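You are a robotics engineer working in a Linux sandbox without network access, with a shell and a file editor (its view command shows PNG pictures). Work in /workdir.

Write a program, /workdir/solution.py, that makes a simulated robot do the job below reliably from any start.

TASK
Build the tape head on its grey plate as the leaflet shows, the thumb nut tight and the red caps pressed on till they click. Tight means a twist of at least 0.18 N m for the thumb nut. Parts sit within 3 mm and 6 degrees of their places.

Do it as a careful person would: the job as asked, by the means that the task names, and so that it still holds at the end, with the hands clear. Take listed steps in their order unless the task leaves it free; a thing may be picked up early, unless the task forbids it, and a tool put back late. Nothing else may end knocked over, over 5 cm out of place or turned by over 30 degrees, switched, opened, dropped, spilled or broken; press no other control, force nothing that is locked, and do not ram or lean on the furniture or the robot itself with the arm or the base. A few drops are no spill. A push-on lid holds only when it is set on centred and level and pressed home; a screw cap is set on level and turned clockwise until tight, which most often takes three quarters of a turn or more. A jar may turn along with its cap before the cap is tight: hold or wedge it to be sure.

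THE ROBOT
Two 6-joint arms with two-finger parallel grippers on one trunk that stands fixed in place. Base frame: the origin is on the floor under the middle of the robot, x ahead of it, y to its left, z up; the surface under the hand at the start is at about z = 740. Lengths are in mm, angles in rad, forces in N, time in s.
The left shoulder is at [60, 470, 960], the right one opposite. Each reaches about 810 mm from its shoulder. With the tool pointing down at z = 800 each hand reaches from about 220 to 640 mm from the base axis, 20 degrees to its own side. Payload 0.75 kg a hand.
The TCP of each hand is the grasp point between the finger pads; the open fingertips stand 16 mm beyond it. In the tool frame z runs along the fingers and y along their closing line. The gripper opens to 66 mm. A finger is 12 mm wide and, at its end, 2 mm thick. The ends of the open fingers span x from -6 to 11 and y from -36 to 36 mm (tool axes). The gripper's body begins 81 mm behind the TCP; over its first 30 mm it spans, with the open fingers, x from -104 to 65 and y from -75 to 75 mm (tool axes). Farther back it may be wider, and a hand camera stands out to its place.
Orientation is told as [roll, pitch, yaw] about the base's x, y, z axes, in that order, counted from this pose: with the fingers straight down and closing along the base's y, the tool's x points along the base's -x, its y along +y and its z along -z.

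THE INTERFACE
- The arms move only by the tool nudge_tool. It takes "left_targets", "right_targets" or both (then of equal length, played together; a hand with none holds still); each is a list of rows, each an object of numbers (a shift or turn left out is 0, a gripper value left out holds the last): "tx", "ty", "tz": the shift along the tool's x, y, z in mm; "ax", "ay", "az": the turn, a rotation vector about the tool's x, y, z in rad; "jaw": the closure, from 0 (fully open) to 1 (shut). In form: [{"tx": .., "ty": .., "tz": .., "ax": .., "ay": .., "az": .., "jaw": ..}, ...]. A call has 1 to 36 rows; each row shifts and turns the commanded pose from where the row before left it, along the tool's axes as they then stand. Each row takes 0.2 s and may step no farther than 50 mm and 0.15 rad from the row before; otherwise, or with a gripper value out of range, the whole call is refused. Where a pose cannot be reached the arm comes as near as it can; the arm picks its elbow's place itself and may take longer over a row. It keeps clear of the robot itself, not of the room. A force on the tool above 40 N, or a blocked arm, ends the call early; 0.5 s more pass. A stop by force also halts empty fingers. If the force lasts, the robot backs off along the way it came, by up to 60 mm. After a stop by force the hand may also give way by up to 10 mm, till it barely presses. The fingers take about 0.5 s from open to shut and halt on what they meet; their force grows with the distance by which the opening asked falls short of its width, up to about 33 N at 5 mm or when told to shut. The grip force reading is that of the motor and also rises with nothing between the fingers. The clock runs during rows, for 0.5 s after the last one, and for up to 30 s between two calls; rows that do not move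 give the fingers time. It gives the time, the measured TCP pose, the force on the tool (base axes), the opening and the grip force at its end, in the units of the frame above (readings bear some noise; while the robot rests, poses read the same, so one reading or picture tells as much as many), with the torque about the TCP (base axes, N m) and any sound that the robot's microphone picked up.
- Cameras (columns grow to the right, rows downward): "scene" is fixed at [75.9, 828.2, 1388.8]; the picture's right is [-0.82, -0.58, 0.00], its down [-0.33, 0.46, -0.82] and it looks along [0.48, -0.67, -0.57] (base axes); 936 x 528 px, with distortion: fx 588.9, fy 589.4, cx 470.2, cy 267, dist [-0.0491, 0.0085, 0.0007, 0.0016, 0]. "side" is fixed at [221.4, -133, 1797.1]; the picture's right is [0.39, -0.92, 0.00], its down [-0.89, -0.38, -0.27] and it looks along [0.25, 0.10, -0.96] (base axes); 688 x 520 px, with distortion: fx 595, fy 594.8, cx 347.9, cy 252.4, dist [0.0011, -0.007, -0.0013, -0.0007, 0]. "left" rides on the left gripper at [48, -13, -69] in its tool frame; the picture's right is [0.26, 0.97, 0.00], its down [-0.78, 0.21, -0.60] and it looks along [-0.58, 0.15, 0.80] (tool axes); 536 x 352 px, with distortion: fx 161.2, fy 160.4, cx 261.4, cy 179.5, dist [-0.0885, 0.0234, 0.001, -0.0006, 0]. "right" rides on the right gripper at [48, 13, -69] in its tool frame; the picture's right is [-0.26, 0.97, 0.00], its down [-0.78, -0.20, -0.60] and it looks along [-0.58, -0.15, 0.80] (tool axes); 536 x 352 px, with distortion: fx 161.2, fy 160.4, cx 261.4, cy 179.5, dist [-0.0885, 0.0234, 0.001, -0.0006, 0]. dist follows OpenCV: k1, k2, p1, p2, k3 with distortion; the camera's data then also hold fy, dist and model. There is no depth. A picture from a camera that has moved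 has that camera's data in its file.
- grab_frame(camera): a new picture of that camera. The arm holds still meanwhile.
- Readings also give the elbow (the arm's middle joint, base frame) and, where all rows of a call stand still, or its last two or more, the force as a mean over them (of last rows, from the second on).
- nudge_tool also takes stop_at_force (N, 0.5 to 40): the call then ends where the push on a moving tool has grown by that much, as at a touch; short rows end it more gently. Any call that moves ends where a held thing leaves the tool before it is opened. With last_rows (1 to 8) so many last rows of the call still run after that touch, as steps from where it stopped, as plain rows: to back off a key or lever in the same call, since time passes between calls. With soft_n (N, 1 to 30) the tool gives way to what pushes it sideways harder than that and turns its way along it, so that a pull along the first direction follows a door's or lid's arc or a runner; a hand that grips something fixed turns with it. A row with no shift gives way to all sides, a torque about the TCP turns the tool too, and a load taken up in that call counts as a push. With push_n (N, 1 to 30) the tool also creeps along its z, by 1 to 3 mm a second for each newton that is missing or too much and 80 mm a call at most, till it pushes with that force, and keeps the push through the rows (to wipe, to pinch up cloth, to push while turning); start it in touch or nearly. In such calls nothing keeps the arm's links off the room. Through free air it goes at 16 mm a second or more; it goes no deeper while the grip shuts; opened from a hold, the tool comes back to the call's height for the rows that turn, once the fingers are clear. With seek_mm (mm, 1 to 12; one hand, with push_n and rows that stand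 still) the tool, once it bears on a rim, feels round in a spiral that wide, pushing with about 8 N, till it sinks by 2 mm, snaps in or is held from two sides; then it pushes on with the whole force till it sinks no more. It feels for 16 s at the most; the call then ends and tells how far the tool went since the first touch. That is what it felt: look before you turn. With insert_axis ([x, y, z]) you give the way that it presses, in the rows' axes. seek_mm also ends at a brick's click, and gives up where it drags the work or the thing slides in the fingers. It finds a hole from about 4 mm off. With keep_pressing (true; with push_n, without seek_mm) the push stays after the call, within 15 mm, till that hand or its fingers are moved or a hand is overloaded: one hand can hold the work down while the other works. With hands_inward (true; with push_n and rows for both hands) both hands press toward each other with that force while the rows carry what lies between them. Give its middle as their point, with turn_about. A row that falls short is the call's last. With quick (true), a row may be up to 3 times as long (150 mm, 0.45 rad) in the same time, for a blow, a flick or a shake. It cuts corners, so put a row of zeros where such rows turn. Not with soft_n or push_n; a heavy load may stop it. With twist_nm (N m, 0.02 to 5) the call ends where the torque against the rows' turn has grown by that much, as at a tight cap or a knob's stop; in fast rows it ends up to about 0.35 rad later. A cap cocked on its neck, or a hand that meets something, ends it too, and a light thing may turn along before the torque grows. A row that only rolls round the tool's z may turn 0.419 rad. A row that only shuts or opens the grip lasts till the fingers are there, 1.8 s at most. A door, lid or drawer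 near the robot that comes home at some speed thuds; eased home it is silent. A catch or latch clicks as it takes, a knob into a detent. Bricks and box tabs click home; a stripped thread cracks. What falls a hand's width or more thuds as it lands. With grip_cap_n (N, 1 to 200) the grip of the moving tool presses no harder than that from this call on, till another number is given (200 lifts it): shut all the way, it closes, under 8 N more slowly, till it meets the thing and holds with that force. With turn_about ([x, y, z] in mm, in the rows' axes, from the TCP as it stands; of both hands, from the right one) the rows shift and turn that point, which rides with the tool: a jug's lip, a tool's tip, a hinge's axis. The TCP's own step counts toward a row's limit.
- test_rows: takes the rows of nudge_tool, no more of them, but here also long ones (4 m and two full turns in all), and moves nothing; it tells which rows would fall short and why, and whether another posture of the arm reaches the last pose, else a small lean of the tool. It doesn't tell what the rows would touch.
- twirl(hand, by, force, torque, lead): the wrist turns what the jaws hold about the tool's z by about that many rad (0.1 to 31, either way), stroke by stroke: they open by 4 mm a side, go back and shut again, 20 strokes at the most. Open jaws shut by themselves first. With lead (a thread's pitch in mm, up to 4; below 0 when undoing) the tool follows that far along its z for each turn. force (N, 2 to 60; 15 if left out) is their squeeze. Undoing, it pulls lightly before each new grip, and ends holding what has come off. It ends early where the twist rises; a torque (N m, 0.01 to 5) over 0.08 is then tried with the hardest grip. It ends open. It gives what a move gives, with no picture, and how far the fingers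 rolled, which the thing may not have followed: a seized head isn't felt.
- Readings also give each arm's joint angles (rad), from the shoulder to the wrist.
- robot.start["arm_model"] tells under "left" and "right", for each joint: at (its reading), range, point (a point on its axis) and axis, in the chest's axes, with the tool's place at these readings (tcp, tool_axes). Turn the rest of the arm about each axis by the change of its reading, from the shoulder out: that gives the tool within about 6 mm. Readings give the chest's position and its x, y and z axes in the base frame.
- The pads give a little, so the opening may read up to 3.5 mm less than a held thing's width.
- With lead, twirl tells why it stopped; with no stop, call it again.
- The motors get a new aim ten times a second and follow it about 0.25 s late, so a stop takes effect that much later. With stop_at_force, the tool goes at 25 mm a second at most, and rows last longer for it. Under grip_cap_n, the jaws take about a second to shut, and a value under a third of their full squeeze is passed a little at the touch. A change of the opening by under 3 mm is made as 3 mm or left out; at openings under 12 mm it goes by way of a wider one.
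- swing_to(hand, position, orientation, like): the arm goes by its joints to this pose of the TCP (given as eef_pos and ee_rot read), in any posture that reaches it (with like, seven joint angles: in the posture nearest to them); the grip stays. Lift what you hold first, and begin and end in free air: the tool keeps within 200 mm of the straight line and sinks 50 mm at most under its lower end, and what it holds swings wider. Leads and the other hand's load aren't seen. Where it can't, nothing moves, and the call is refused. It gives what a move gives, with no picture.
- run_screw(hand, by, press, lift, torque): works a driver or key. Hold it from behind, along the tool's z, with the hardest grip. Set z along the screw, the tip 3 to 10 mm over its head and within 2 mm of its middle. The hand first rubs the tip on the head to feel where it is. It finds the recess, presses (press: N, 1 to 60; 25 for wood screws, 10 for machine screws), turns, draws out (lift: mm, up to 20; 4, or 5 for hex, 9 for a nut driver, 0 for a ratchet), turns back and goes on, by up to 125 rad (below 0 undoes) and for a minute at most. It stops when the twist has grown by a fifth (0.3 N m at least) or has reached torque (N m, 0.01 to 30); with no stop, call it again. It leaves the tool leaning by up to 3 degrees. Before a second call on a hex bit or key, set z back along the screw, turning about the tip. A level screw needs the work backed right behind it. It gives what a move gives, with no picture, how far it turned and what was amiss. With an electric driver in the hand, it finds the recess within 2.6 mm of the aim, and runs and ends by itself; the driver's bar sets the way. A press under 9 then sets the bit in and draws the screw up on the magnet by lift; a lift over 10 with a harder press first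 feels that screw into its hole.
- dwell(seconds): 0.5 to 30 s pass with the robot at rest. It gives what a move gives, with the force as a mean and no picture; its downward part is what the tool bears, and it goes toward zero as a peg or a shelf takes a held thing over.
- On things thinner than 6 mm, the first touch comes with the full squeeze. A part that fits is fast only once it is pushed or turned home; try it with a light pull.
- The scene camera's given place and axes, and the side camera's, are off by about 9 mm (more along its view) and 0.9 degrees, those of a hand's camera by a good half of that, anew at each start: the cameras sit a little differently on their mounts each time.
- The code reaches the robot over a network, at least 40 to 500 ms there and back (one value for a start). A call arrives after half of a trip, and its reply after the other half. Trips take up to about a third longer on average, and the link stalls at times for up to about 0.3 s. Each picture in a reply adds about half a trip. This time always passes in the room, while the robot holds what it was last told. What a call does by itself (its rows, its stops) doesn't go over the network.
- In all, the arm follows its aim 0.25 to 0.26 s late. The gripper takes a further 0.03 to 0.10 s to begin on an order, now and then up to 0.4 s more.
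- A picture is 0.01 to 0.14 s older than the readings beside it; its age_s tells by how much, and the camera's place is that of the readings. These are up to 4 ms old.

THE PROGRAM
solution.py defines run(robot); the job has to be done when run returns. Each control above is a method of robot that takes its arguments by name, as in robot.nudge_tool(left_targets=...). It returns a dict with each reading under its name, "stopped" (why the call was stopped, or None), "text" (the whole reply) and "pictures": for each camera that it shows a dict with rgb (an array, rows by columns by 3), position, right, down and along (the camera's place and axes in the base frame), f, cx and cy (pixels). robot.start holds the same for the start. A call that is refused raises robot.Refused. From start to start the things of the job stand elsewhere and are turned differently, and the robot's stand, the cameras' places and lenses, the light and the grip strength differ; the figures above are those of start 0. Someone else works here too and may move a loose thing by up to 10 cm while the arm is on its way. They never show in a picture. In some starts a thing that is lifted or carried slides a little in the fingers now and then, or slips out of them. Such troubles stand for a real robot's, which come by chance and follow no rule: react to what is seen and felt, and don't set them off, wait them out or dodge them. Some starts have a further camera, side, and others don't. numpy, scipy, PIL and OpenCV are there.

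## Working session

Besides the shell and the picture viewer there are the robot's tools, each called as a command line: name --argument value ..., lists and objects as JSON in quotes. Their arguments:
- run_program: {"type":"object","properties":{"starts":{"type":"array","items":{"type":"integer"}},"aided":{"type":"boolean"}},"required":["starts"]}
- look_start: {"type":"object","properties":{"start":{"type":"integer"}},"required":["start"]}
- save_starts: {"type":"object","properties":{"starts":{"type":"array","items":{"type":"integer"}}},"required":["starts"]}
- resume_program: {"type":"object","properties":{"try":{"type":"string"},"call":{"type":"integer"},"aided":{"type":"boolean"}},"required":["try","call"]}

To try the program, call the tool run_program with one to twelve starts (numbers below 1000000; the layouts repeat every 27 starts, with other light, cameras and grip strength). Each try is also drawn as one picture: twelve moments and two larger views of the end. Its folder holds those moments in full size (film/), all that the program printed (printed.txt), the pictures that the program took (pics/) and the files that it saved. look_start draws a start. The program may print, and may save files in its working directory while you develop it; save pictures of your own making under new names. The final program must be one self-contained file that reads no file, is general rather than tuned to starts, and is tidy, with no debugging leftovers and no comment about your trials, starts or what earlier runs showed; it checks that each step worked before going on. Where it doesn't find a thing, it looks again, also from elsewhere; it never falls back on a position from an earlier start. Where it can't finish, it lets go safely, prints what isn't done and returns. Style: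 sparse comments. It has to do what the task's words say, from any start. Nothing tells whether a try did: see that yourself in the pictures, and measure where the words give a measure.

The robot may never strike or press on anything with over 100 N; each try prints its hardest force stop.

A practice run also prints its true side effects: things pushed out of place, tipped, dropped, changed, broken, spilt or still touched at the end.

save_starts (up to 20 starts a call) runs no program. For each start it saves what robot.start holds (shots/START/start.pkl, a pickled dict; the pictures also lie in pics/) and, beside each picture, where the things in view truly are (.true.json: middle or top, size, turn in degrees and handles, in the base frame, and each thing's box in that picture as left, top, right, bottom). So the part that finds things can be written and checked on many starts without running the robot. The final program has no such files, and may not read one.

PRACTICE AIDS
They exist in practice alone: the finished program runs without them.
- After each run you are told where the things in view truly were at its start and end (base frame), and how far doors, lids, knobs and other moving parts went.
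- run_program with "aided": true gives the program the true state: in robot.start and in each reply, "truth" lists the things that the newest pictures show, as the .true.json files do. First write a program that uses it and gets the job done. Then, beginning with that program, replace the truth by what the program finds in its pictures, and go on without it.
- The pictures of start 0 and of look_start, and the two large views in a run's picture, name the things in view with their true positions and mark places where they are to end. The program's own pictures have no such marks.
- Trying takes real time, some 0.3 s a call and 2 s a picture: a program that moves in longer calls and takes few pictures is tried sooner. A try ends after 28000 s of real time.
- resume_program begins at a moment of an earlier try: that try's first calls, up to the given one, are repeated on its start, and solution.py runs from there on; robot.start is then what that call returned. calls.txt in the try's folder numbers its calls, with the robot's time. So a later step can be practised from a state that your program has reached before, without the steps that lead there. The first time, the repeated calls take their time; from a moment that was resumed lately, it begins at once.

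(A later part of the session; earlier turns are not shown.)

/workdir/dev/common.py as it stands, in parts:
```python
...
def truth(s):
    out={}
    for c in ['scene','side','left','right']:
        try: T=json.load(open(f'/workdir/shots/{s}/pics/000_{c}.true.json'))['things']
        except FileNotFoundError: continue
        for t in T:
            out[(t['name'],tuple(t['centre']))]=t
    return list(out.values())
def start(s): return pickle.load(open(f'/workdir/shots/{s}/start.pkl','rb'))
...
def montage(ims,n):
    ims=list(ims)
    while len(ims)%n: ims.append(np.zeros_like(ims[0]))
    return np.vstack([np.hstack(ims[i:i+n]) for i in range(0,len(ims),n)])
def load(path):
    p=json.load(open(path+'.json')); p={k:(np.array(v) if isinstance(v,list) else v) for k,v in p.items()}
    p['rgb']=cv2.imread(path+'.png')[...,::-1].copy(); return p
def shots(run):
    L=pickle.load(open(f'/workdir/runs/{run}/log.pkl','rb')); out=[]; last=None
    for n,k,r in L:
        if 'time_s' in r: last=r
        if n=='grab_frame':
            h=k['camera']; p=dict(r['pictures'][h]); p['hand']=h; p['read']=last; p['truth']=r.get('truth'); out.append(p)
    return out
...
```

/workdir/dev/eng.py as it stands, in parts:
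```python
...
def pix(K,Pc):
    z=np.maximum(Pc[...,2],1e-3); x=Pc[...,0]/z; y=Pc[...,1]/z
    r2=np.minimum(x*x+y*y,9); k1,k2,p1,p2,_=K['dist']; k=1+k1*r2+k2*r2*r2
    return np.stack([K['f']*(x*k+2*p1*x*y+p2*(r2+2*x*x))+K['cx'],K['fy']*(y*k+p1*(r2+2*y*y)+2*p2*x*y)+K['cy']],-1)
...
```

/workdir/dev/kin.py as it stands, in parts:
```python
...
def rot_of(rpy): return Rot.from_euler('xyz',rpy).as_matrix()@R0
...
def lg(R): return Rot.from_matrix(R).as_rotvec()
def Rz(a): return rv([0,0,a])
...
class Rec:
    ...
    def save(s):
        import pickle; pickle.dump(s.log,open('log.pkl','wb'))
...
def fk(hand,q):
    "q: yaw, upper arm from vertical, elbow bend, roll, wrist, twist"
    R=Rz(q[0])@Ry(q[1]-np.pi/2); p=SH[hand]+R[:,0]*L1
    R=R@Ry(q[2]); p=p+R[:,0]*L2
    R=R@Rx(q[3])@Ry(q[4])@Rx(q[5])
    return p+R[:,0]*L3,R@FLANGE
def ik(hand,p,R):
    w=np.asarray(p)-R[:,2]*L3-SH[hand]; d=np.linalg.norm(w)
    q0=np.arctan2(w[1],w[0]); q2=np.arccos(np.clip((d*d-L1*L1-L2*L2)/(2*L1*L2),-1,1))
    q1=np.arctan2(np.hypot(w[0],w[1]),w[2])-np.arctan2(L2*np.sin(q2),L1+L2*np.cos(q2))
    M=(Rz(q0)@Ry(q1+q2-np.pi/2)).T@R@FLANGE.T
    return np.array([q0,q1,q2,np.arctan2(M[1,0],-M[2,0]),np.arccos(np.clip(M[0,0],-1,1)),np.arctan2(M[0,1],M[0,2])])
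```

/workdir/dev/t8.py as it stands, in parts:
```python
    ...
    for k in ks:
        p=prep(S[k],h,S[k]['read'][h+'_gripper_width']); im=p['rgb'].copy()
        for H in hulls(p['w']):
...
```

```bash
cd /workdir; cat runs/007_start1/printed.txt | head -30; cd dev; cat > t11.py <<'E'
from common import *
from kin import *
np.set_printoptions(precision=1,suppress=True,linewidth=190)
L=pickle.load(open('../runs/005_start1/log.pkl','rb'))
for n,k,r in L[2:60]:
    P=np.array(r['left_eef_pos']); q=ik('left',P,rot_of(r['left_ee_rot']))
    a=np.array(r['left_joint angles'])
    print(n[:5],k.get('left_targets'),P,np.array(r['left_ee_rot'])*1000,q*1000,a[[0,1,3,4,5,6]]*1000, r['right_eef_pos'])
E
python3 t11.py
```

```text
swing 4.3 [  0.9 -24.2   1.5   5.4  -3.6  -0.9] q [-0.9 24.2 -1.5 -5.4  3.6  0.9] [8.2, -4.8, -1.3] None
dwell 5.8 [  0.7 -22.5  -1.3   4.2  -1.7   0.1] q [-0.7 22.5  1.3 -4.2  1.7 -0.1] [8.2, -4.3, -0.7] None
dwell 7.2 [  0.7 -21.9  -2.2   4.1  -1.5   0.1] q [-0.7 21.9  2.2 -4.1  1.5 -0.1] [7.4, -3.4, -0.9] None
dwell 9.3 [  0.3 -21.4  -2.8   4.2  -1.3  -0.3] q [-0.3 21.4  2.8 -4.2  1.3  0.3] [6.2, -3.7, -2.0] None
dwell 12.2 [ -0.2 -20.2  -3.9   5.4  -0.6  -1.7] q [ 0.2 20.2  3.9 -5.4  0.6  1.7] [5.6, -3.6, -1.4] None
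dwell 17.1 [  0.1 -19.3  -4.3   5.5  -1.1  -1.6] q [-0.1 19.3  4.3 -5.5  1.1  1.6] [5.2, -2.3, -2.0] None
dwell 26.1 [ -0.  -16.7  -6.5   4.7   0.6  -1.1] q [ 0.  16.7  6.5 -4.7 -0.6  1.1] [4.1, -2.2, -2.0] None
dwell 43.0 [ -1.  -14.2  -7.    4.6   0.9  -2.3] q [ 1.  14.2  7.  -4.6 -0.9  2.3] [1.9, -0.9, -1.6] None
dwell 74.0 [ -1.3 -11.2  -7.8   3.8   2.1  -0.4] q [ 1.3 11.2  7.8 -3.8 -2.1  0.4] [0.7, -0.1, -0.8] None
[60, 60, 60, 60, 60, 60]4 75.7 [ 2.  -0.9  1.7  4.   1.3 -0.5] q [58.  60.9 58.3 56.  58.7 60.5] [1.1, 0.4, 2.2] None
dwell 77.2 [ 2.1 -2.   1.3  2.2 -0.5 -0.1] q [57.9 62.  58.7 57.8 60.5 60.1] [1.5, -0.6, 1.5] None
dwell 78.7 [ 1.7 -2.2  0.3  1.9  0.8 -0. ] q [58.3 62.2 59.7 58.1 59.2 60. ] [-0.3, 0.3, 1.9] None
dwell 80.7 [ 1.1 -2.5 -0.3  3.4  0.3 -1.8] q [58.9 62.5 60.3 56.6 59.7 61.8] [0.0, -0.5, 1.9] None
dwell 83.6 [ 2.  -2.3 -1.1  1.9 -1.3  0.1] q [58.  62.3 61.1 58.1 61.3 59.9] [-1.1, -0.3, 2.1] None
dwell 88.5 [ 2.1 -3.4 -2.8  0.7 -1.4  0.3] q [57.9 63.4 62.8 59.3 61.4 59.7] [0.2, 0.3, 1.2] None
dwell 97.4 [ 1.6 -4.5 -4.2  0.7 -1.   0. ] q [58.4 64.5 64.2 59.3 61.  60. ] [-0.3, 0.7, 0.7] None
dwell 114.4 [ 2.8 -6.1 -4.4  0.6 -3.3  2.2] q [57.2 66.1 64.4 59.4 63.3 57.8] [-1.0, 0.4, 0.5] None
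[-60, -60, -60, -60, -60, -60]4 116.1 [ -0.3 -24.3 -12.1  -1.1  -8.5  -2. ] q [ 0.3 24.3 12.1  1.1  8.5  2. ] [1.2, 0.4, -5.5] None
dwell 117.5 [ -0.4 -23.8 -10.8   0.5  -8.   -3.6] q [ 0.4 23.8 10.8 -0.5  8.   3.6] [1.1, -0.1, -5.3] None
dwell 119.0 [ -0.1 -22.3 -10.6  -0.6  -7.9  -0.7] q [ 0.1 22.3 10.6  0.6  7.9  0.7] [0.6, 0.3, -4.1] None
dwell 120.8 [ -0.3 -21.6  -9.9   0.   -6.4  -1.6] q [ 0.3 21.6  9.9 -0.   6.4  1.6] [0.1, 0.9, -3.9] None
dwell 123.8 [ -1.2 -20.7  -8.4   2.   -6.5  -4.3] q [ 1.2 20.7  8.4 -2.   6.5  4.3] [1.3, -1.0, -3.9] None
dwell 128.7 [  0.8 -19.8  -6.4  -0.7  -6.1  -0.8] q [-0.8 19.8  6.4  0.7  6.1  0.8] [0.9, -0.5, -3.1] None
dwell 137.7 [ -0.7 -18.5  -3.2   1.6  -7.1  -2.7] q [ 0.7 18.5  3.2 -1.6  7.1  2.7] [0.4, -1.1, -1.6] None
dwell 154.6 [  0.4 -15.7  -1.7   2.6  -7.2  -3.1] q [-0.4 15.7  1.7 -2.6  7.2  3.1] [1.1, -2.1, -1.5] None
[60, 60, 60, 60, 60, 60]16 158.7 [ 3.9 -0.1 -2.3 -1.6  6.2  7.5] q [56.1 60.1 62.3 61.6 53.8 52.5] [0.3, -0.2, 2.3] None
dwell 160.1 [ 2.8 -0.5 -2.8 -0.1  5.7  5.3] q [57.2 60.5 62.8 60.1 54.3 54.7] [0.2, 0.1, 2.6] None
dwell 161.6 [ 3.3 -1.3 -2.9 -0.7  4.   5.1] q [56.7 61.3 62.9 60.7 56.  54.9] [-0.4, -1.3, 1.8] None
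dwell 163.6 [ 3.2 -1.1 -5.1 -1.3  5.8  5.8] q [56.8 61.1 65.1 61.3 54.2 54.2] [0.3, -0.5, 1.8] None
dwell 166.5 [ 3.4 -3.1 -4.9 -2.1  5.   5.7] q [56.6 63.1 64.9 62.1 55.  54.3] [0.5, 0.5, 2.0] None
swing None [398.8 201.9 887. ] [   0.   35. -665.] [-669.4  581.9 1433.    -0.2 1161.7   -4.3] [ 668.  387. 1628.    0. 1162.    3.] [299.9, -399.8, 996.1]
dwell None [398.2 202.4 887.2] [   0.   31. -665.] [-669.3  576.9 1440.3   -0.1 1155.5   -4.3] [ 670.  382. 1634.    0. 1159.    3.] [299.6, -399.6, 995.9]
dwell None [397.9 202.6 887.4] [   0.   31. -665.] [-669.4  575.5 1441.7   -0.1 1155.4   -4.3] [ 670.  380. 1637.    0. 1157.    3.] [299.3, -399.7, 995.8]
nudge [{}] [397.9 202.6 887.5] [   0.   31. -665.] [-669.4  575.4 1441.6   -0.1 1155.7   -4.3] [ 670.  380. 1637.    0. 1157.    3.] [299.2, -399.7, 995.7]
nudge [{}] [397.8 202.7 887.6] [   0.   31. -665.] [-669.3  574.8 1442.1   -0.1 1155.7   -4.3] [ 670.  379. 1637.    0. 1157.    3.] [299.2, -399.8, 995.7]
nudge [{}] [397.8 202.7 887.7] [   0.   31. -665.] [-669.3  574.7 1442.    -0.1 1156.    -4.3] [ 670.  379. 1637.    0. 1157.    3.] [299.1, -399.8, 995.7]
nudge [{'tx': 1}] [397.8 202.6 887.8] [   0.   31. -665.] [-669.5  574.7 1441.5   -0.2 1156.4   -4.5] [ 670.  379. 1637.    0. 1157.    3.] [299.1, -399.8, 995.6]
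nudge [{'tx': 1}] [396.8 203.4 886.8] [   0.   33. -667.] [-669.5  573.5 1447.2   -0.1 1153.9   -2.5] [ 670.  379. 1642.    0. 1155.    3.] [299.0, -400.0, 995.8]
nudge [{'tx': 1}] [395.9 204.2 886.7] [   0.   33. -667.] [-669.4  570.1 1453.    -0.1 1151.4   -2.3] [ 670.  375. 1648.    0. 1154.    3.] [299.0, -400.0, 995.8]
nudge [{'tx': 1}] [395.1 204.7 886.8] [   0.   33. -667.] [-669.6  567.2 1457.4   -0.1 1150.    -2.6] [ 670.  372. 1653.    0. 1150.    3.] [299.0, -400.0, 995.8]
nudge [{'tx': 1}] [394.9 204.8 886.8] [   0.   33. -667.] [-669.7  566.6 1458.4   -0.1 1149.6   -2.7] [ 670.  372. 1655.    0. 1150.    3.] [298.9, -400.0, 995.8]
nudge [{'tx': 1}] [393.8 205.7 887.1] [   0.   33. -667.] [-669.7  561.9 1464.7   -0.1 1147.9   -2.6] [ 670.  365. 1662.    0. 1148.    3.] [298.9, -400.1, 995.8]
nudge [{'tx': 1}] [392.4 206.4 887.4] [   0.   33. -667.] [-670.4  557.  1471.6   -0.1 1146.1   -3.4] [ 670.  361. 1667.    0. 1147.    3.] [298.9, -400.1, 995.8]
nudge [{'tx': 1}] [391.8 207.2 887.7] [   0.   33. -667.] [-669.8  553.7 1475.7   -0.1 1145.2   -2.8] [ 670.  358. 1672.    0. 1147.    3.] [298.9, -400.1, 995.8]
nudge [{'tx': 1}] [390.8 208.  887.2] [   0.   33. -667.] [-669.8  550.6 1482.4   -0.1 1141.5   -2.8] [ 670.  354. 1677.    0. 1143.    3.] [298.8, -400.1, 995.8]
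nudge [{'tx': 1}] [390.1 208.7 888.1] [   0.   33. -667.] [-669.5  546.4 1485.8   -0.1 1142.4   -2.5] [ 670.  351. 1682.    0. 1141.    3.] [298.8, -400.1, 995.8]
nudge [{'tx': 1}] [389.4 209.  887.9] [   0.   31. -667.] [-670.   543.4 1491.3   -0.1 1137.9   -3. ] [ 670.  349. 1686.    0. 1140.    3.] [298.8, -400.1, 995.9]
nudge [{'tx': 1}] [389.2 209.1 887.9] [   2.   31. -667.] [-671.1  542.7 1492.3    2.1 1137.5   -4.9] [ 670.  347. 1688.    0. 1140.    3.] [298.8, -400.1, 995.9]
nudge [{'tx': -1}] [389.1 209.1 888. ] [   2.   31. -667.] [-671.2  542.4 1492.6    2.1 1137.7   -5.1] [ 670.  347. 1688.    0. 1140.    3.] [298.8, -400.1, 995.9]
nudge [{'tx': -1}] [389.1 209.2 888. ] [   2.   31. -667.] [-671.   542.2 1492.9    2.1 1137.6   -4.9] [ 670.  347. 1688.   -2. 1138.    3.] [298.8, -400.1, 995.9]
nudge [{'tx': -1}] [389.2 209.1 888.2] [   2.   31. -667.] [-671.1  542.3 1491.9    2.1 1138.4   -4.9] [ 670.  347. 1688.   -2. 1138.    3.] [298.8, -400.1, 995.9]
nudge [{'tx': -1}] [389.3 208.9 888.3] [   2.   30. -667.] [-671.3  542.2 1491.8    2.1 1137.7   -5.1] [ 670.  346. 1688.   -2. 1138.    3.] [298.8, -400.1, 995.9]
nudge [{'tx': -1}] [390.5 208.  889.9] [   2.   24. -666.] [-671.2  540.7 1488.1    2.1 1136.9   -6.1] [ 670.  346. 1682.   -2. 1140.    3.] [298.7, -400.1, 995.9]
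nudge [{'tx': -1}] [391.5 207.4 890.9] [   2.   22. -666.] [-670.8  541.4 1483.1    2.1 1139.1   -5.7] [ 670.  346. 1679.   -2. 1141.    3.] [298.7, -400.1, 995.9]
nudge [{'tx': -1}] [392.4 206.8 892. ] [   2.   19. -667.] [-670.6  541.3 1479.3    2.1 1140.1   -4.5] [ 670.  346. 1674.   -2. 1143.    3.] [298.7, -400.1, 996.0]
nudge [{'tx': -1}] [393.5 205.8 893.7] [   2.   18. -667.] [-670.9  542.6 1470.8    2.1 1146.2   -4.7] [ 670.  346. 1669.   -2. 1145.    3.] [298.7, -400.1, 996.0]
nudge [{'tx': -1}] [394.6 204.7 894.2] [   2.   16. -667.] [-671.3  545.3 1464.6    2.1 1147.6   -5.2] [ 670.  349. 1660.   -2. 1148.    3.] [298.7, -400.1, 996.0]
nudge [{'tx': -1}] [394.9 204.5 894.2] [   2.   16. -667.] [-671.2  546.4 1462.9    2.1 1148.3   -5.1] [ 670.  351. 1658.   -2. 1148.    3.] [298.7, -400.1, 996.0]
nudge [{'tx': -1}] [396.3 203.5 894.2] [   2.   16. -667.] [-671.   551.5 1454.8    2.1 1151.3   -4.9] [ 670.  356. 1651.   -2. 1152.    3.] [298.7, -400.1, 996.0]
nudge [{'tx': -1}] [396.6 203.3 894.1] [   2.   16. -667.] [-671.   552.7 1453.2    2.1 1151.6   -4.8] [ 670.  356. 1649.   -2. 1152.    3.] [298.7, -400.1, 996.0]
nudge [{'tx': -1}] [397.5 202.4 893.7] [   2.   16. -667.] [-671.3  557.1 1447.8    2.1 1152.7   -5.1] [ 670.  361. 1644.   -2. 1152.    3.] [298.7, -400.1, 996.1]
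nudge [{'tx': -1}] [398.3 202.  894.1] [   2.   16. -667.] [-670.9  559.1 1443.1    2.1 1155.4   -4.7] [ 670.  363. 1639.   -2. 1155.    3.] [298.7, -400.1, 996.1]
nudge [{'tx': -1}] [398.9 201.6 893.3] [   2.   16. -667.] [-670.7  562.4 1440.8    2.1 1154.4   -4.6] [ 670.  367. 1635.   -2. 1155.    3.] [298.7, -400.1, 996.1]
nudge [{'tx': -1}] [400.2 200.6 893.4] [   2.   16. -667.] [-670.7  567.2 1432.8    2.1 1157.6   -4.5] [ 670.  372. 1628.   -2. 1157.    3.] [298.7, -400.1, 996.1]
nudge [{'tx': -1}] [400.6 200.  893.8] [   2.   16. -667.] [-671.2  568.7 1428.9    2.1 1160.    -5. ] [ 670.  372. 1625.   -2. 1161.    3.] [298.7, -400.1, 996.1]
nudge [{'tx': -1}] [401.5 199.4 893. ] [   2.   16. -667.] [-671.   573.  1424.9    2.1 1159.7   -4.8] [ 670.  377. 1620.   -2. 1161.    3.] [298.7, -400.1, 996.1]
nudge [{'tx': -1}] [402.4 199.  894. ] [   2.   16. -667.] [-670.4  574.5 1418.8    2.1 1164.3   -4.2] [ 670.  379. 1614.   -2. 1164.    3.] [298.7, -400.1, 996.1]
nudge [{'tx': -1}] [403.1 198.3 893.5] [   2.   16. -667.] [-670.7  578.2 1414.7    2.1 1164.7   -4.5] [ 670.  382. 1611.   -2. 1166.    3.] [298.7, -400.1, 996.2]
nudge [{'tx': -1}] [403.8 197.5 893.5] [   2.   16. -667.] [-671.1  581.3 1409.6    2.1 1166.6   -4.9] [ 670.  386. 1606.   -2. 1166.    3.] [298.7, -400.1, 996.2]
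nudge [{'tx': -1}] [404.  197.3 893.7] [   2.   16. -667.] [-671.2  581.9 1408.     2.1 1167.7   -5. ] [ 670.  386. 1604.   -2. 1169.    3.] [298.7, -400.1, 996.2]
nudge [{'tx': -1}] [405.5 196.2 893.5] [   2.   16. -667.] [-671.   587.8 1399.2    2.1 1170.6   -4.8] [ 670.  391. 1595.   -2. 1171.    3.] [298.7, -400.1, 996.2]
nudge [{'tx': -1}] [405.9 196.2 894.1] [   2.   16. -668.] [-670.5  588.  1396.7    2.1 1172.9   -3.3] [ 670.  393. 1593.   -2. 1173.    3.] [298.7, -400.1, 996.2]
nudge [{'tx': 1}] [406.  196.1 893.8] [   2.   16. -668.] [-670.5  588.8 1396.5    2.1 1172.3   -3.3] [ 670.  393. 1592.   -2. 1173.    3.] [298.7, -400.1, 996.2]
nudge [{'tx': 1}] [406.1 196.  893.8] [   2.   16. -668.] [-670.5  589.2 1395.8    2.1 1172.6   -3.4] [ 670.  394. 1592.   -2. 1173.    3.] [298.7, -400.1, 996.2]
nudge [{'tx': 1}] [406.1 196.  893.7] [   2.   16. -668.] [-670.5  589.4 1395.9    2.1 1172.3   -3.4] [ 670.  394. 1592.   -2. 1173.    3.] [298.7, -400.1, 996.2]
nudge [{'tx': 1}] [405.8 196.  893.4] [   2.   18. -668.] [-670.9  590.3 1395.6    2.1 1173.7   -3.8] [ 670.  394. 1592.   -2. 1173.    3.] [298.7, -400.1, 996.3]
nudge [{'tx': 1}] [404.4 197.1 891.8] [   2.   23. -669.] [-671.   590.1 1401.8    2.1 1172.7   -2.8] [ 670.  394. 1599.   -2. 1173.    3.] [298.7, -400.1, 996.3]
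nudge [{'tx': 1}] [403.3 197.9 890.7] [   2.   26. -668.] [-671.1  589.3 1407.1    2.1 1171.1   -3.9] [ 670.  393. 1602.   -2. 1171.    3.] [298.7, -400.1, 996.3]
nudge [{'tx': 1}] [402.  198.8 889.2] [   2.   30. -668.] [-671.3  589.1 1413.1    2.1 1169.4   -4.1] [ 670.  393. 1609.   -2. 1169.    3.] [298.7, -400.1, 996.3]
nudge [{'tx': 1}] [401.2 199.2 887.9] [   2.   30. -668.] [-671.7  588.2 1419.2    2.1 1164.1   -4.5] [ 670.  393. 1614.   -2. 1166.    3.] [298.7, -400.1, 996.3]
nudge [{'tx': 1}] [400.5 200.1 886.8] [   2.   33. -668.] [-671.1  588.3 1423.3    2.1 1163.    -3.9] [ 670.  393. 1618.   -2. 1164.    3.] [298.7, -400.1, 996.3]
nudge [{'tx': 1}] [399.9 200.6 886.8] [   2.   33. -668.] [-671.1  586.  1427.1    2.1 1161.6   -3.9] [ 670.  389. 1623.   -2. 1162.    3.] [298.7, -400.1, 996.3]
nudge [{'tx': 1}] [399.1 201.1 886.6] [   2.   32. -668.] [-671.3  582.8 1432.8    2.1 1157.9   -4.1] [ 670.  387. 1628.   -2. 1159.    3.] [298.7, -400.1, 996.3]
nudge [{'tx': 1}] [398.2 201.8 886.7] [   2.   33. -668.] [-671.3  579.9 1437.2    2.1 1157.5   -4.2] [ 670.  384. 1634.   -2. 1157.    3.] [298.7, -400.1, 996.3]
nudge [{'ty': 1}] [398.  202.  886.6] [   2.   33. -668.] [-671.3  579.2 1438.7    2.1 1156.7   -4.1] [ 670.  384. 1634.   -2. 1157.    2.] [298.7, -400.1, 996.3]
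nudge [{'ty': 1}] [398.6 203.  886.7] [   2.   32. -668.] [-668.6  578.  1440.3    2.2 1155.3   -1.5] [ 668.  382. 1635.   -2. 1157.   -2.] [298.7, -399.8, 996.3]
nudge [{'ty': 1}] [399.3 204.  886.9] [   2.   32. -668.] [-665.8  577.5 1440.3    2.3 1155.7    1.2] [ 665.  382. 1635.   -2. 1157.   -3.] [298.6, -399.8, 996.3]
nudge [{'ty': 1}] [399.4 204.5 886.9] [   1.   31. -670.] [-664.4  576.2 1442.4    1.3 1154.     5.1] [ 665.  382. 1637.   -2. 1157.   -5.] [298.6, -399.8, 996.3]
```

```bash
cd /workdir/dev; cat > t12.py <<'E'
from common import *
from kin import *
from scipy.optimize import least_squares
np.set_printoptions(precision=2,suppress=True,linewidth=190)
for h in ('left','right'):
    D=[]
    for run in ('006_start1','006_start8','006_start13','005_start2'):
        for n,k,r in pickle.load(open(f'../runs/{run}/log.pkl','rb')):
            if 'time_s' not in r: continue
            a=np.array(r[h+'_joint angles'])[[0,1,3,4,5,6]]
            if D and np.abs(a-D[-1][0]).max()<.01: continue
            D.append((a,np.array(r[h+'_eef_pos']),rot_of(r[h+'_ee_rot'])))
    sg=np.array([-1,1,1,-1,1,-1]) if h=='left' else np.ones(6)
    def err(x):
        out=[]
        for a,P,R in D:
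            p,Q=fk(h,a*sg+x[:6]/1000); out.append(np.r_[P-p-x[6:9],lg(R@Q.T)*1000])
        return np.array(out)
    f=least_squares(lambda x:(err(x)/[.5,.5,.5,2,2,2]).ravel(),np.r_[0,196,-196,0,0,0,0,0,0],loss='soft_l1'); print(h,len(D),f.x,err(f.x).std(0))
    M=[]
    for s in range(40):
        S=start(s); p=S['pictures'][h]; R=rot_of(S[h+'_ee_rot']); M.append(np.r_[R.T@(np.array(p['position'])-S[h+'_eef_pos']),lg(R.T@np.stack([p['right'],p['down'],p['along']],1))*1000])
    print(np.mean(M,0),np.std(M,0))
E
python3 t12.py; cat > t13.py <<'E'
from common import *
from eng import *
pics,objs,s,A=pickle.load(open('ba.pkl','rb'))
ims=[]
for run,ks in (('006_start8',(0,1,9,15)),('006_start13',(0,15,56,61)),('006_start1',(0,))):
    T=[t for t in truth(int(run[9:])) if t['name']=='leaflet' ]; T=min(T,key=lambda t:abs(t['centre'][1])); print(T)
    for p in pics:
        if p['run']==run and p['k'] in ks:
            C,R=p['pose']; im=p['rgb'].copy(); c=np.array(T['centre'][:2]+[740.]); Q=Rz(np.radians(T['yaw']+90))
            for col,top in (((255,0,0),40),((0,0,255),60),((255,0,255),80)):
                V=np.array([[-72.5,-210,0],[-72.5,210,0],[-72.5+top,210,287],[-72.5+top,-210,287]])
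                P=np.vstack([np.linspace(V[i],V[(i+1)%4],40) for i in range(4)])@Q.T+c; Pc=(P-C)@R
                for u in pix(p,Pc[Pc[:,2]>10]): cv2.circle(im,tuple(np.round(u).astype(int)),1,col,-1)
            ims.append(im[::-1,::-1])
save('a',montage(ims,3))
E
python3 t13.py
```

```text
left 207 [   0.11  195.69 -195.82    0.04   -0.45   -0.8    -0.07    0.04   -0.08] [0.27 0.26 0.32 0.93 1.02 0.99]
[  47.82  -12.64  -68.72 -543.65 -418.45 1264.05] [0.73 0.43 0.82 1.12 1.09 0.91]
right 155 [   0.    195.31 -195.54   -0.01   -0.52    1.03    0.     -0.     -0.19] [0.29 0.3  0.33 0.82 1.02 1.1 ]
[  47.75   12.56  -69.02 -448.26 -582.43 1758.81] [0.55 0.45 0.23 1.24 1.31 0.97]
{'name': 'leaflet', 'centre': [611.0, 78.0, 883.0], 'size': [420.0, 145.0, 287.0], 'yaw': -90.0, 'tilt': 0, 'foot_top_z': [740.0, 1027.0], 'box': [273, 170, 467, 312]}
{'name': 'leaflet', 'centre': [654.0, 86.0, 883.0], 'size': [420.0, 145.0, 287.0], 'yaw': -89.0, 'tilt': 0, 'foot_top_z': [740.0, 1027.0], 'box': [286, 185, 452, 301]}
{'name': 'leaflet', 'centre': [611.0, 78.0, 883.0], 'size': [420.0, 145.0, 287.0], 'yaw': -90.0, 'tilt': 0, 'foot_top_z': [740.0, 1027.0], 'box': [289, 137, 479, 295]}
```

View /workdir/v/a.png

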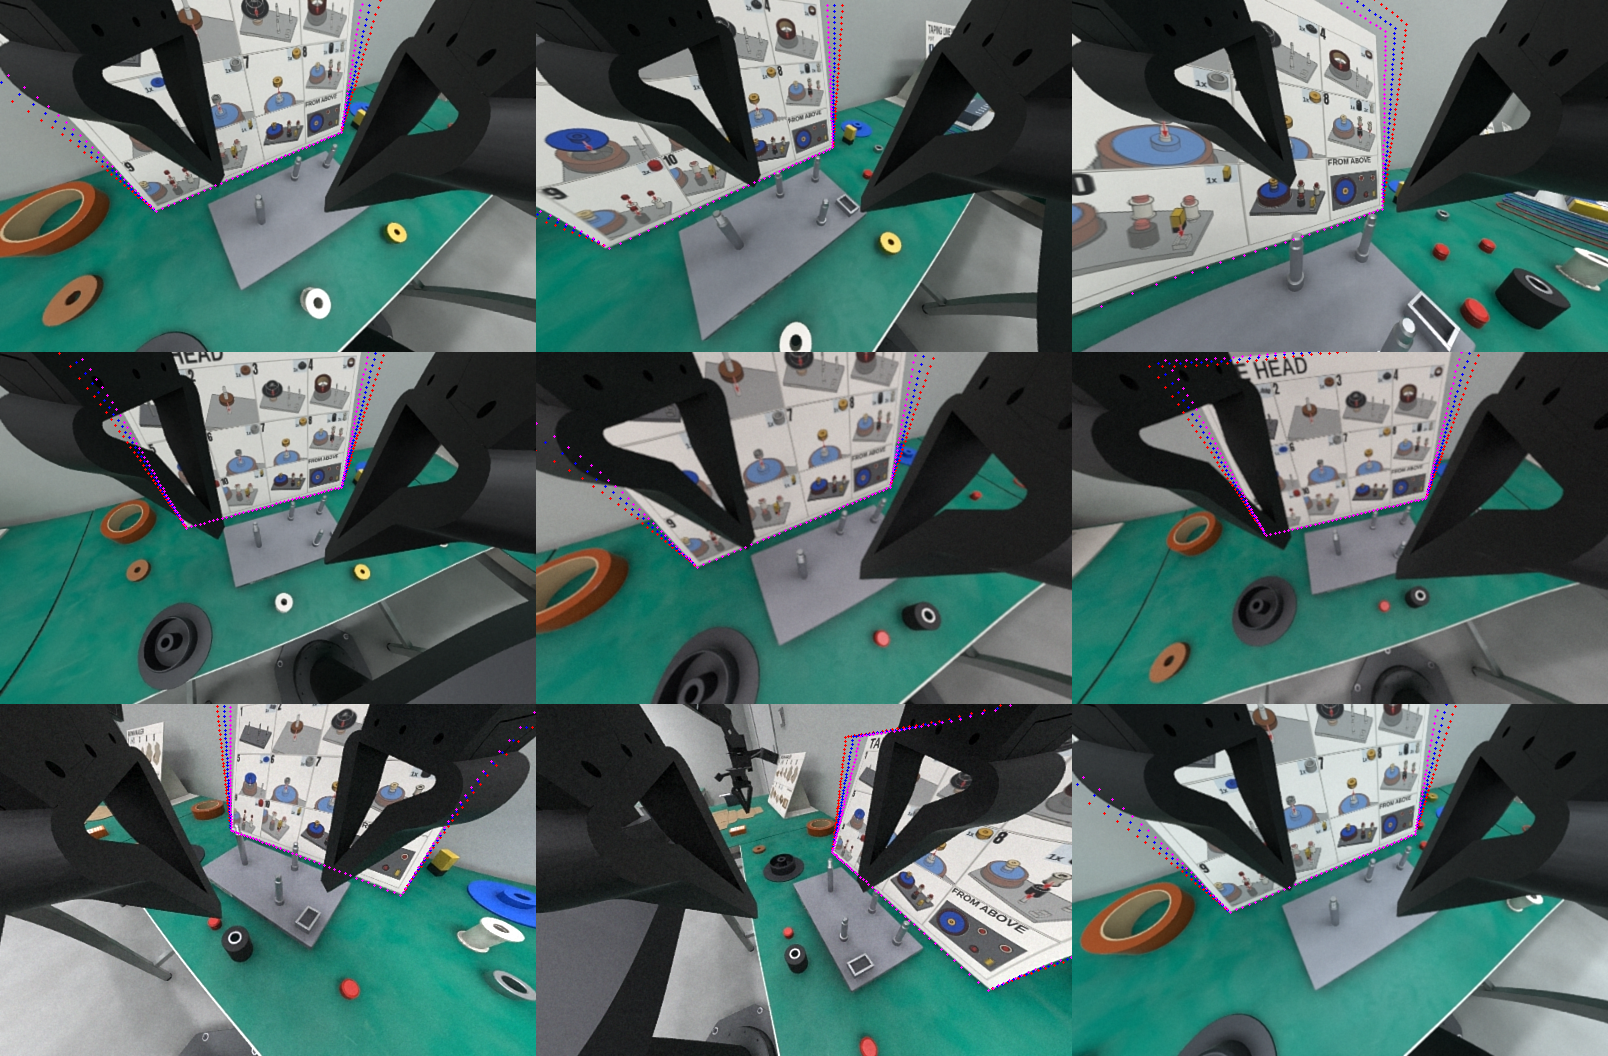

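```bash
mkdir -p /workdir/src; cd /workdir/src; cat > a_geom.py <<'E'
"""Builds the tape head with two soft arms, guided by their hand cameras.

Lengths are in mm, and heights count from the bench top. Poses are 4 x 4 matrices; small
changes of a pose are six numbers, a shift in mm and a rotation vector in mrad.
"""
import itertools

import cv2
import numpy as np
from scipy.spatial import ConvexHull
from scipy.spatial.transform import Rotation

BENCH = 740.0
X, Y, Z = range(3)


# ---------------------------------------------------------------- geometry

def shift(x=0.0, y=0.0, z=0.0):
    pose = np.eye(4)
    pose[:3, 3] = x, y, z
    return pose


def turn(axis, angle):
    pose, i, j = np.eye(4), (axis + 1) % 3, (axis + 2) % 3
    pose[i, i] = pose[j, j] = np.cos(angle)
    pose[j, i] = np.sin(angle)
    pose[i, j] = -pose[j, i]
    return pose


def change(six):
    pose = shift(*six[:3])
    pose[:3, :3] = cv2.Rodrigues(np.asarray(six[3:], float) / 1000)[0]
    return pose


def as_six(pose):
    return np.r_[pose[:3, 3], Rotation.from_matrix(pose[:3, :3]).as_rotvec() * 1000]


def inv(pose):
    back = np.eye(4)
    back[:3, :3] = pose[:3, :3].T
    back[:3, 3] = -pose[:3, 3] @ pose[:3, :3]
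    return back


def carry(pose, points):
    return points @ pose[:3, :3].T + pose[:3, 3]


def norm(vectors):
    return np.sqrt(np.sum(np.square(vectors), -1))


def wrap(angle, period=2 * np.pi):
    return (angle + period / 2) % period - period / 2


def circle(count):
    angle = np.arange(count) * 2 * np.pi / count
    return np.stack([np.cos(angle), np.sin(angle), 0 * angle], 1)


def line(a, b, step=2.5):
    a, b = np.asarray(a, float), np.asarray(b, float)
    count = max(2, int(norm(b - a) / step))
    return a + (np.arange(count)[:, None] + 0.5) / count * (b - a)


def slopes(pose_at, state, slots, frame):
    """How a pose changes, in the axes of frame, with the given slots of the state."""
    before, after = inv(frame), inv(pose_at(state)) @ frame
    out = np.zeros((6, len(state)))
    for slot in slots:
        moved = state.copy()
        moved[slot] += 1e-4
        d = (before @ pose_at(moved) @ after - np.eye(4)) * 1e4
        out[:, slot] = d[0, 3], d[1, 3], d[2, 3], d[2, 1] * 1e3, d[0, 2] * 1e3, d[1, 0] * 1e3
    return out


class Tube:
    """An upright cylinder. Its crisp edges: b(ottom), t(op), s(ides), h(ole)."""

    def __init__(self, low, high, radius, bore=0.0, edges='btsh', at=(0.0, 0.0)):
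        self.low, self.high, self.radius, self.bore = low, high, radius, bore
        self.edges, self.at = edges, np.array([*at, 0.0])
        around = circle(int(8 + radius * 0.7))
        levels = np.linspace(low, high, 2 + int((high - low) / 9))
        self.skin = np.vstack([self.at + around * radius + (0, 0, z) for z in levels])

    def outline(self, eye):
        """Yields edge points with their tangents and outward directions."""
        for edge, radius, z, out, up in (('b', self.radius, self.low, 1, -1),
                                         ('t', self.radius, self.high, 1, 1),
                                         ('h', self.bore, self.high, -1, 1)):
            if edge in self.edges and radius:
                around = circle(int(np.clip(radius * 3, 20, 90)))
                yield (self.at + around * radius + (0, 0, z), np.cross((0, 0, 1), around),
                       around * out + (0, 0, up))
        away = (eye - self.at)[:2]
        if 's' in self.edges and norm(away) > self.radius:
            for side in (1, -1):
                angle = np.arctan2(away[1], away[0]) + side * np.arccos(self.radius / norm(away))
                out = np.array([np.cos(angle), np.sin(angle), 0])
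                foot = self.at + out * self.radius
                yield line(foot + (0, 0, self.low), foot + (0, 0, self.high), 2), (0, 0, 1), out

    def hides(self, points, eye, grow):
        ray = eye - points + 1e-9
        a = (self.low - grow - points[:, Z]) / ray[:, Z]
        b = (self.high + grow - points[:, Z]) / ray[:, Z]
        enter, leave = np.maximum(np.minimum(a, b), 0), np.minimum(np.maximum(a, b), 1)
        start, ray = (points - self.at)[:, :2], ray[:, :2]
        nearest = np.clip(-np.sum(start * ray, 1) / np.sum(ray * ray, 1), enter, leave)
        least, first, last = (norm(start + t[:, None] * ray) for t in (nearest, enter, leave))
        return (leave > enter) & (least < self.radius + grow) & (np.maximum(first, last) > self.bore - grow)

    def gap(self, points):
        reach = norm((points - self.at)[:, :2])
        inward = self.bore - reach if self.bore else -np.inf
        return np.maximum(np.maximum(reach - self.radius, inward),
                          np.maximum(self.low - points[:, Z], points[:, Z] - self.high))


class Hull:
    """A convex solid, with crisp edges given as (from, to, outward direction)."""

    def __init__(self, corners, edges=()):
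        self.skin, self.edges = np.array(corners, float), edges
        self.planes = np.unique(ConvexHull(self.skin).equations.round(4), axis=0)

    def outline(self, eye):
        for a, b, out in self.edges:
            along = np.subtract(b, a)
            yield line(a, b, 1.5 + norm(along) / 100), along / norm(along), out

    def hides(self, points, eye, grow):
        height = points @ self.planes[:, :3].T + self.planes[:, 3] - grow
        rate = (eye - points) @ self.planes[:, :3].T + 1e-9
        enter = np.where(rate < 0, -height / rate, 0).max(1)
        leave = np.where(rate > 0, -height / rate, 1).min(1)
        return np.minimum(leave, 1) > np.maximum(enter, 0)

    def gap(self, points):
        return (points @ self.planes[:, :3].T + self.planes[:, 3]).max(1)


def box(xs, ys, zs, edges='', pose=np.eye(4), step=None):
    spans, crisp = np.array([xs, ys, zs], float), []
    for axis, ends in itertools.product(range(3), itertools.product((0, 1), repeat=2)):
        if ('s' if axis == Z else 'bt'[ends[1]]) in edges:
            others, pair, out = [k for k in range(3) if k != axis], np.zeros((2, 3)), np.zeros(3)
            pair[:, axis], pair[:, others] = spans[axis], spans[others, ends]
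            out[others] = 2 * np.array(ends) - 1
            crisp.append((*carry(pose, pair), pose[:3, :3] @ out))
    solid = Hull(carry(pose, np.array(list(itertools.product(*spans)))), crisp)
    if step:
        grid = [np.linspace(a, b, 2 + int((b - a) / step)) for a, b in spans]
        solid.skin = carry(pose, np.array(list(itertools.product(*grid))))
    return solid

E
cat > b_things.py <<'E'

# ---------------------------------------------------------------- the things of the job

class Kind:
    """A shape with its colour and, for a part, where the finger pads take it."""

    def __init__(self, name, tint, solids, width=0.0, grip_height=0.0, depth=6.0, aside=0.0, play=10.0):
        self.name, self.tint, self.solids = name, tint, solids
        self.width, self.grip_height, self.depth, self.aside, self.play = width, grip_height, depth, aside, play
        self.skin = np.vstack([solid.skin for solid in solids])
        self.height, self.radius = self.skin[:, Z].max(), norm(self.skin[:, :2]).max()


SPINDLE, POCKET = (0.0, 60.0), (-40.0, -104.0)
NEAR_POST, MIDDLE_POST, END_POST = (-36.0, -52.0), (42.0, -28.0), (36.0, -98.0)
PLATE_TOP, SPINDLE_TOP, POST_TOP, POCKET_TOP = 12.3, 98.0, 68.5, 24.0

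PLATE = Kind('plate', 'grey', [
    box((-68, 68), (-125, 125), (0, PLATE_TOP), 'bts', step=12),
    Tube(PLATE_TOP, 81, 6, 0, 'bs', SPINDLE), Tube(81, SPINDLE_TOP, 4, 0, 's', SPINDLE),
    box((-16.5, 16.5), (-10.5, 10.5), (PLATE_TOP, POCKET_TOP), 't', shift(*POCKET), step=8),
    *[tube for post in (NEAR_POST, MIDDLE_POST, END_POST) for tube in (
        Tube(PLATE_TOP, 21, 7, 0, 'bts', post), Tube(21, 59.7, 5, 0, 'ts', post),
        Tube(59.7, POST_TOP, 4, 0, 'ts', post))]])
LEAFLET = Kind('leaflet', 'pale', [
    box((0, 2), (-210, 210), (0, 300), 'bs', turn(Y, 0.314), step=14),
    box((2, 145), (-210, 210), (0, 3), step=20),
    Hull([(x, y, z) for x, z in ((3, 0), (145, 0), (50, 145)) for y in (-190, 190)])])
RING = Kind('brake ring', 'brown', [Tube(0, 9.1, 22, 6.15)], 44, 6.5, 4.5)
HUB = Kind('reel hub', 'dark', [Tube(0, 2.4, 60, 0, 'bt'), Tube(2.4, 27.7, 36.5, 34.2, 'tsh'),
                                Tube(2.4, 32.4, 11.8, 6.15, 'th')], 23.6, 25, 8, play=6)
ROLL = Kind('tape roll', 'brown', [Tube(0, 29.2, 54.9, 37.3)], 17.6, 22, 6, aside=46.1)
DISC = Kind('clamp disc', 'blue', [Tube(0, 2.2, 45.8, 0, 'bt'), Tube(2.2, 14, 14.5, 6.1, 'bth')], 29, 10, 5)
SLEEVE = Kind('spacer sleeve', 'pale', [Tube(0, 10.5, 11.1, 6.2, 'th')], 22, 7, 5)
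NUT = Kind('thumb nut', 'yellow', [Tube(0, 15.8, 15.2, 4.2, 'th')], 30, 11, 6)
GUIDE = Kind('guide roller', 'pale', [Tube(0, 3, 14.2, 0, 'b'), Tube(3, 33.8, 11, 0, 's'),
                                      Tube(33.8, 36.8, 14.2, 5.25, 'th')], 28, 22, 6)
PINCH = Kind('pinch roller', 'dark', [Tube(0, 35.6, 15.8, 5.25)], 32, 24, 8)
CAP = Kind('red cap', 'red', [Tube(0, 11.1, 8.9, 0, 'bts')], 18, 7.5, 5)
WIPER = Kind('felt wiper', 'yellow', [box((-7, 7), (-12.8, 12.8), (0, 44.3), 'bts', step=7)], 26, 33, 8)
PARTS = {RING: 1, HUB: 1, ROLL: 1, DISC: 1, SLEEVE: 1, NUT: 1, PINCH: 1, GUIDE: 2, CAP: 3, WIPER: 1}


def fingers(opening):
    """Two wedges and their thumb loops, in the tool frame."""
    wedges, loops = [], []
    for side in (1, -1):
        def point(x, out, back):
            return x, side * (opening / 2 + out), 16 - back
        far = [point(-1.79 - 0.356 * back, 0.08 + 0.098 * back, back) for back in (2, 58)]
        near = [point(7.96 + 0.203 * back, 2.23 + 0.429 * back, back) for back in (2, 44)]
        tip = [point(x, 0, 0) for x in (1, 6.6)]
        wedges.append(Hull([point(x, out, back) for back in (0, 62) for x in (-1.8 - 0.356 * back, 8 + 0.203 * back)
                            for out in (0.08 + 0.098 * back, 2.23 + 0.46 * back)],
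                           [(*far, (-1, -side, 0)), (*near, (1, side, 0)), (*tip, (0, -side, 1))]))
        loops.append(Hull([point(x, out, back) for out in (7, 36)
                           for x, back in ((14, 46), (22, 51), (26, 62), (22, 90), (-24, 90), (-24, 62))]))
    return wedges, loops


HAND = [box((-30, 25), (-72, 72), (-112, -72)), box((-112, -20), (-26, 26), (-150, -81)),
        box((25, 66), (-28, 28), (-110, -56)), box((-40, 40), (-42, 42), (-240, -110))]

E
cat > c_view.py <<'E'

# ---------------------------------------------------------------- pictures

class View:
    """One picture of a hand camera, with its colours sorted into tints."""

    def __init__(self, picture):
        self.lens = [picture[key] for key in ('f', 'fy', 'cx', 'cy')] + list(picture['dist'][:4])
        self.rgb = cv2.GaussianBlur(np.asarray(picture['rgb'], np.float32), (0, 0), 0.6)
        self.rows, self.columns = self.rgb.shape[:2]
        some = self.rgb[::3, ::3].reshape(-1, 3)
        most, least = some.max(1), some.min(1)
        neutral = some[(most > 70) & (most < 245) & (least > 0.7 * most)]
        cast = np.median(neutral / neutral.mean(1, keepdims=True), 0) if len(neutral) > 200 else 1
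        hue, saturation, value = cv2.split(cv2.cvtColor(self.rgb / np.float32(cast), cv2.COLOR_RGB2HSV))
        bench = (hue > 130) & (hue < 195) & (saturation > 0.33) & (value > 25)
        value = value / (np.percentile(value[bench], 60) if bench.sum() > 500 else 125)
        warm = (hue + 30) % 360 - 30
        masks = {'bench': bench,
                 'red': (warm < 12) & (saturation > 0.3) & (value > 0.4),
                 'brown': (warm > 5) & (warm < 45) & (saturation > 0.2) & (value > 0.3),
                 'yellow': (warm > 30) & (warm < 110) & (saturation > 0.1) & (value > 0.45),
                 'blue': (hue > 200) & (hue < 250) & (saturation > 0.4) & (value > 0.5),
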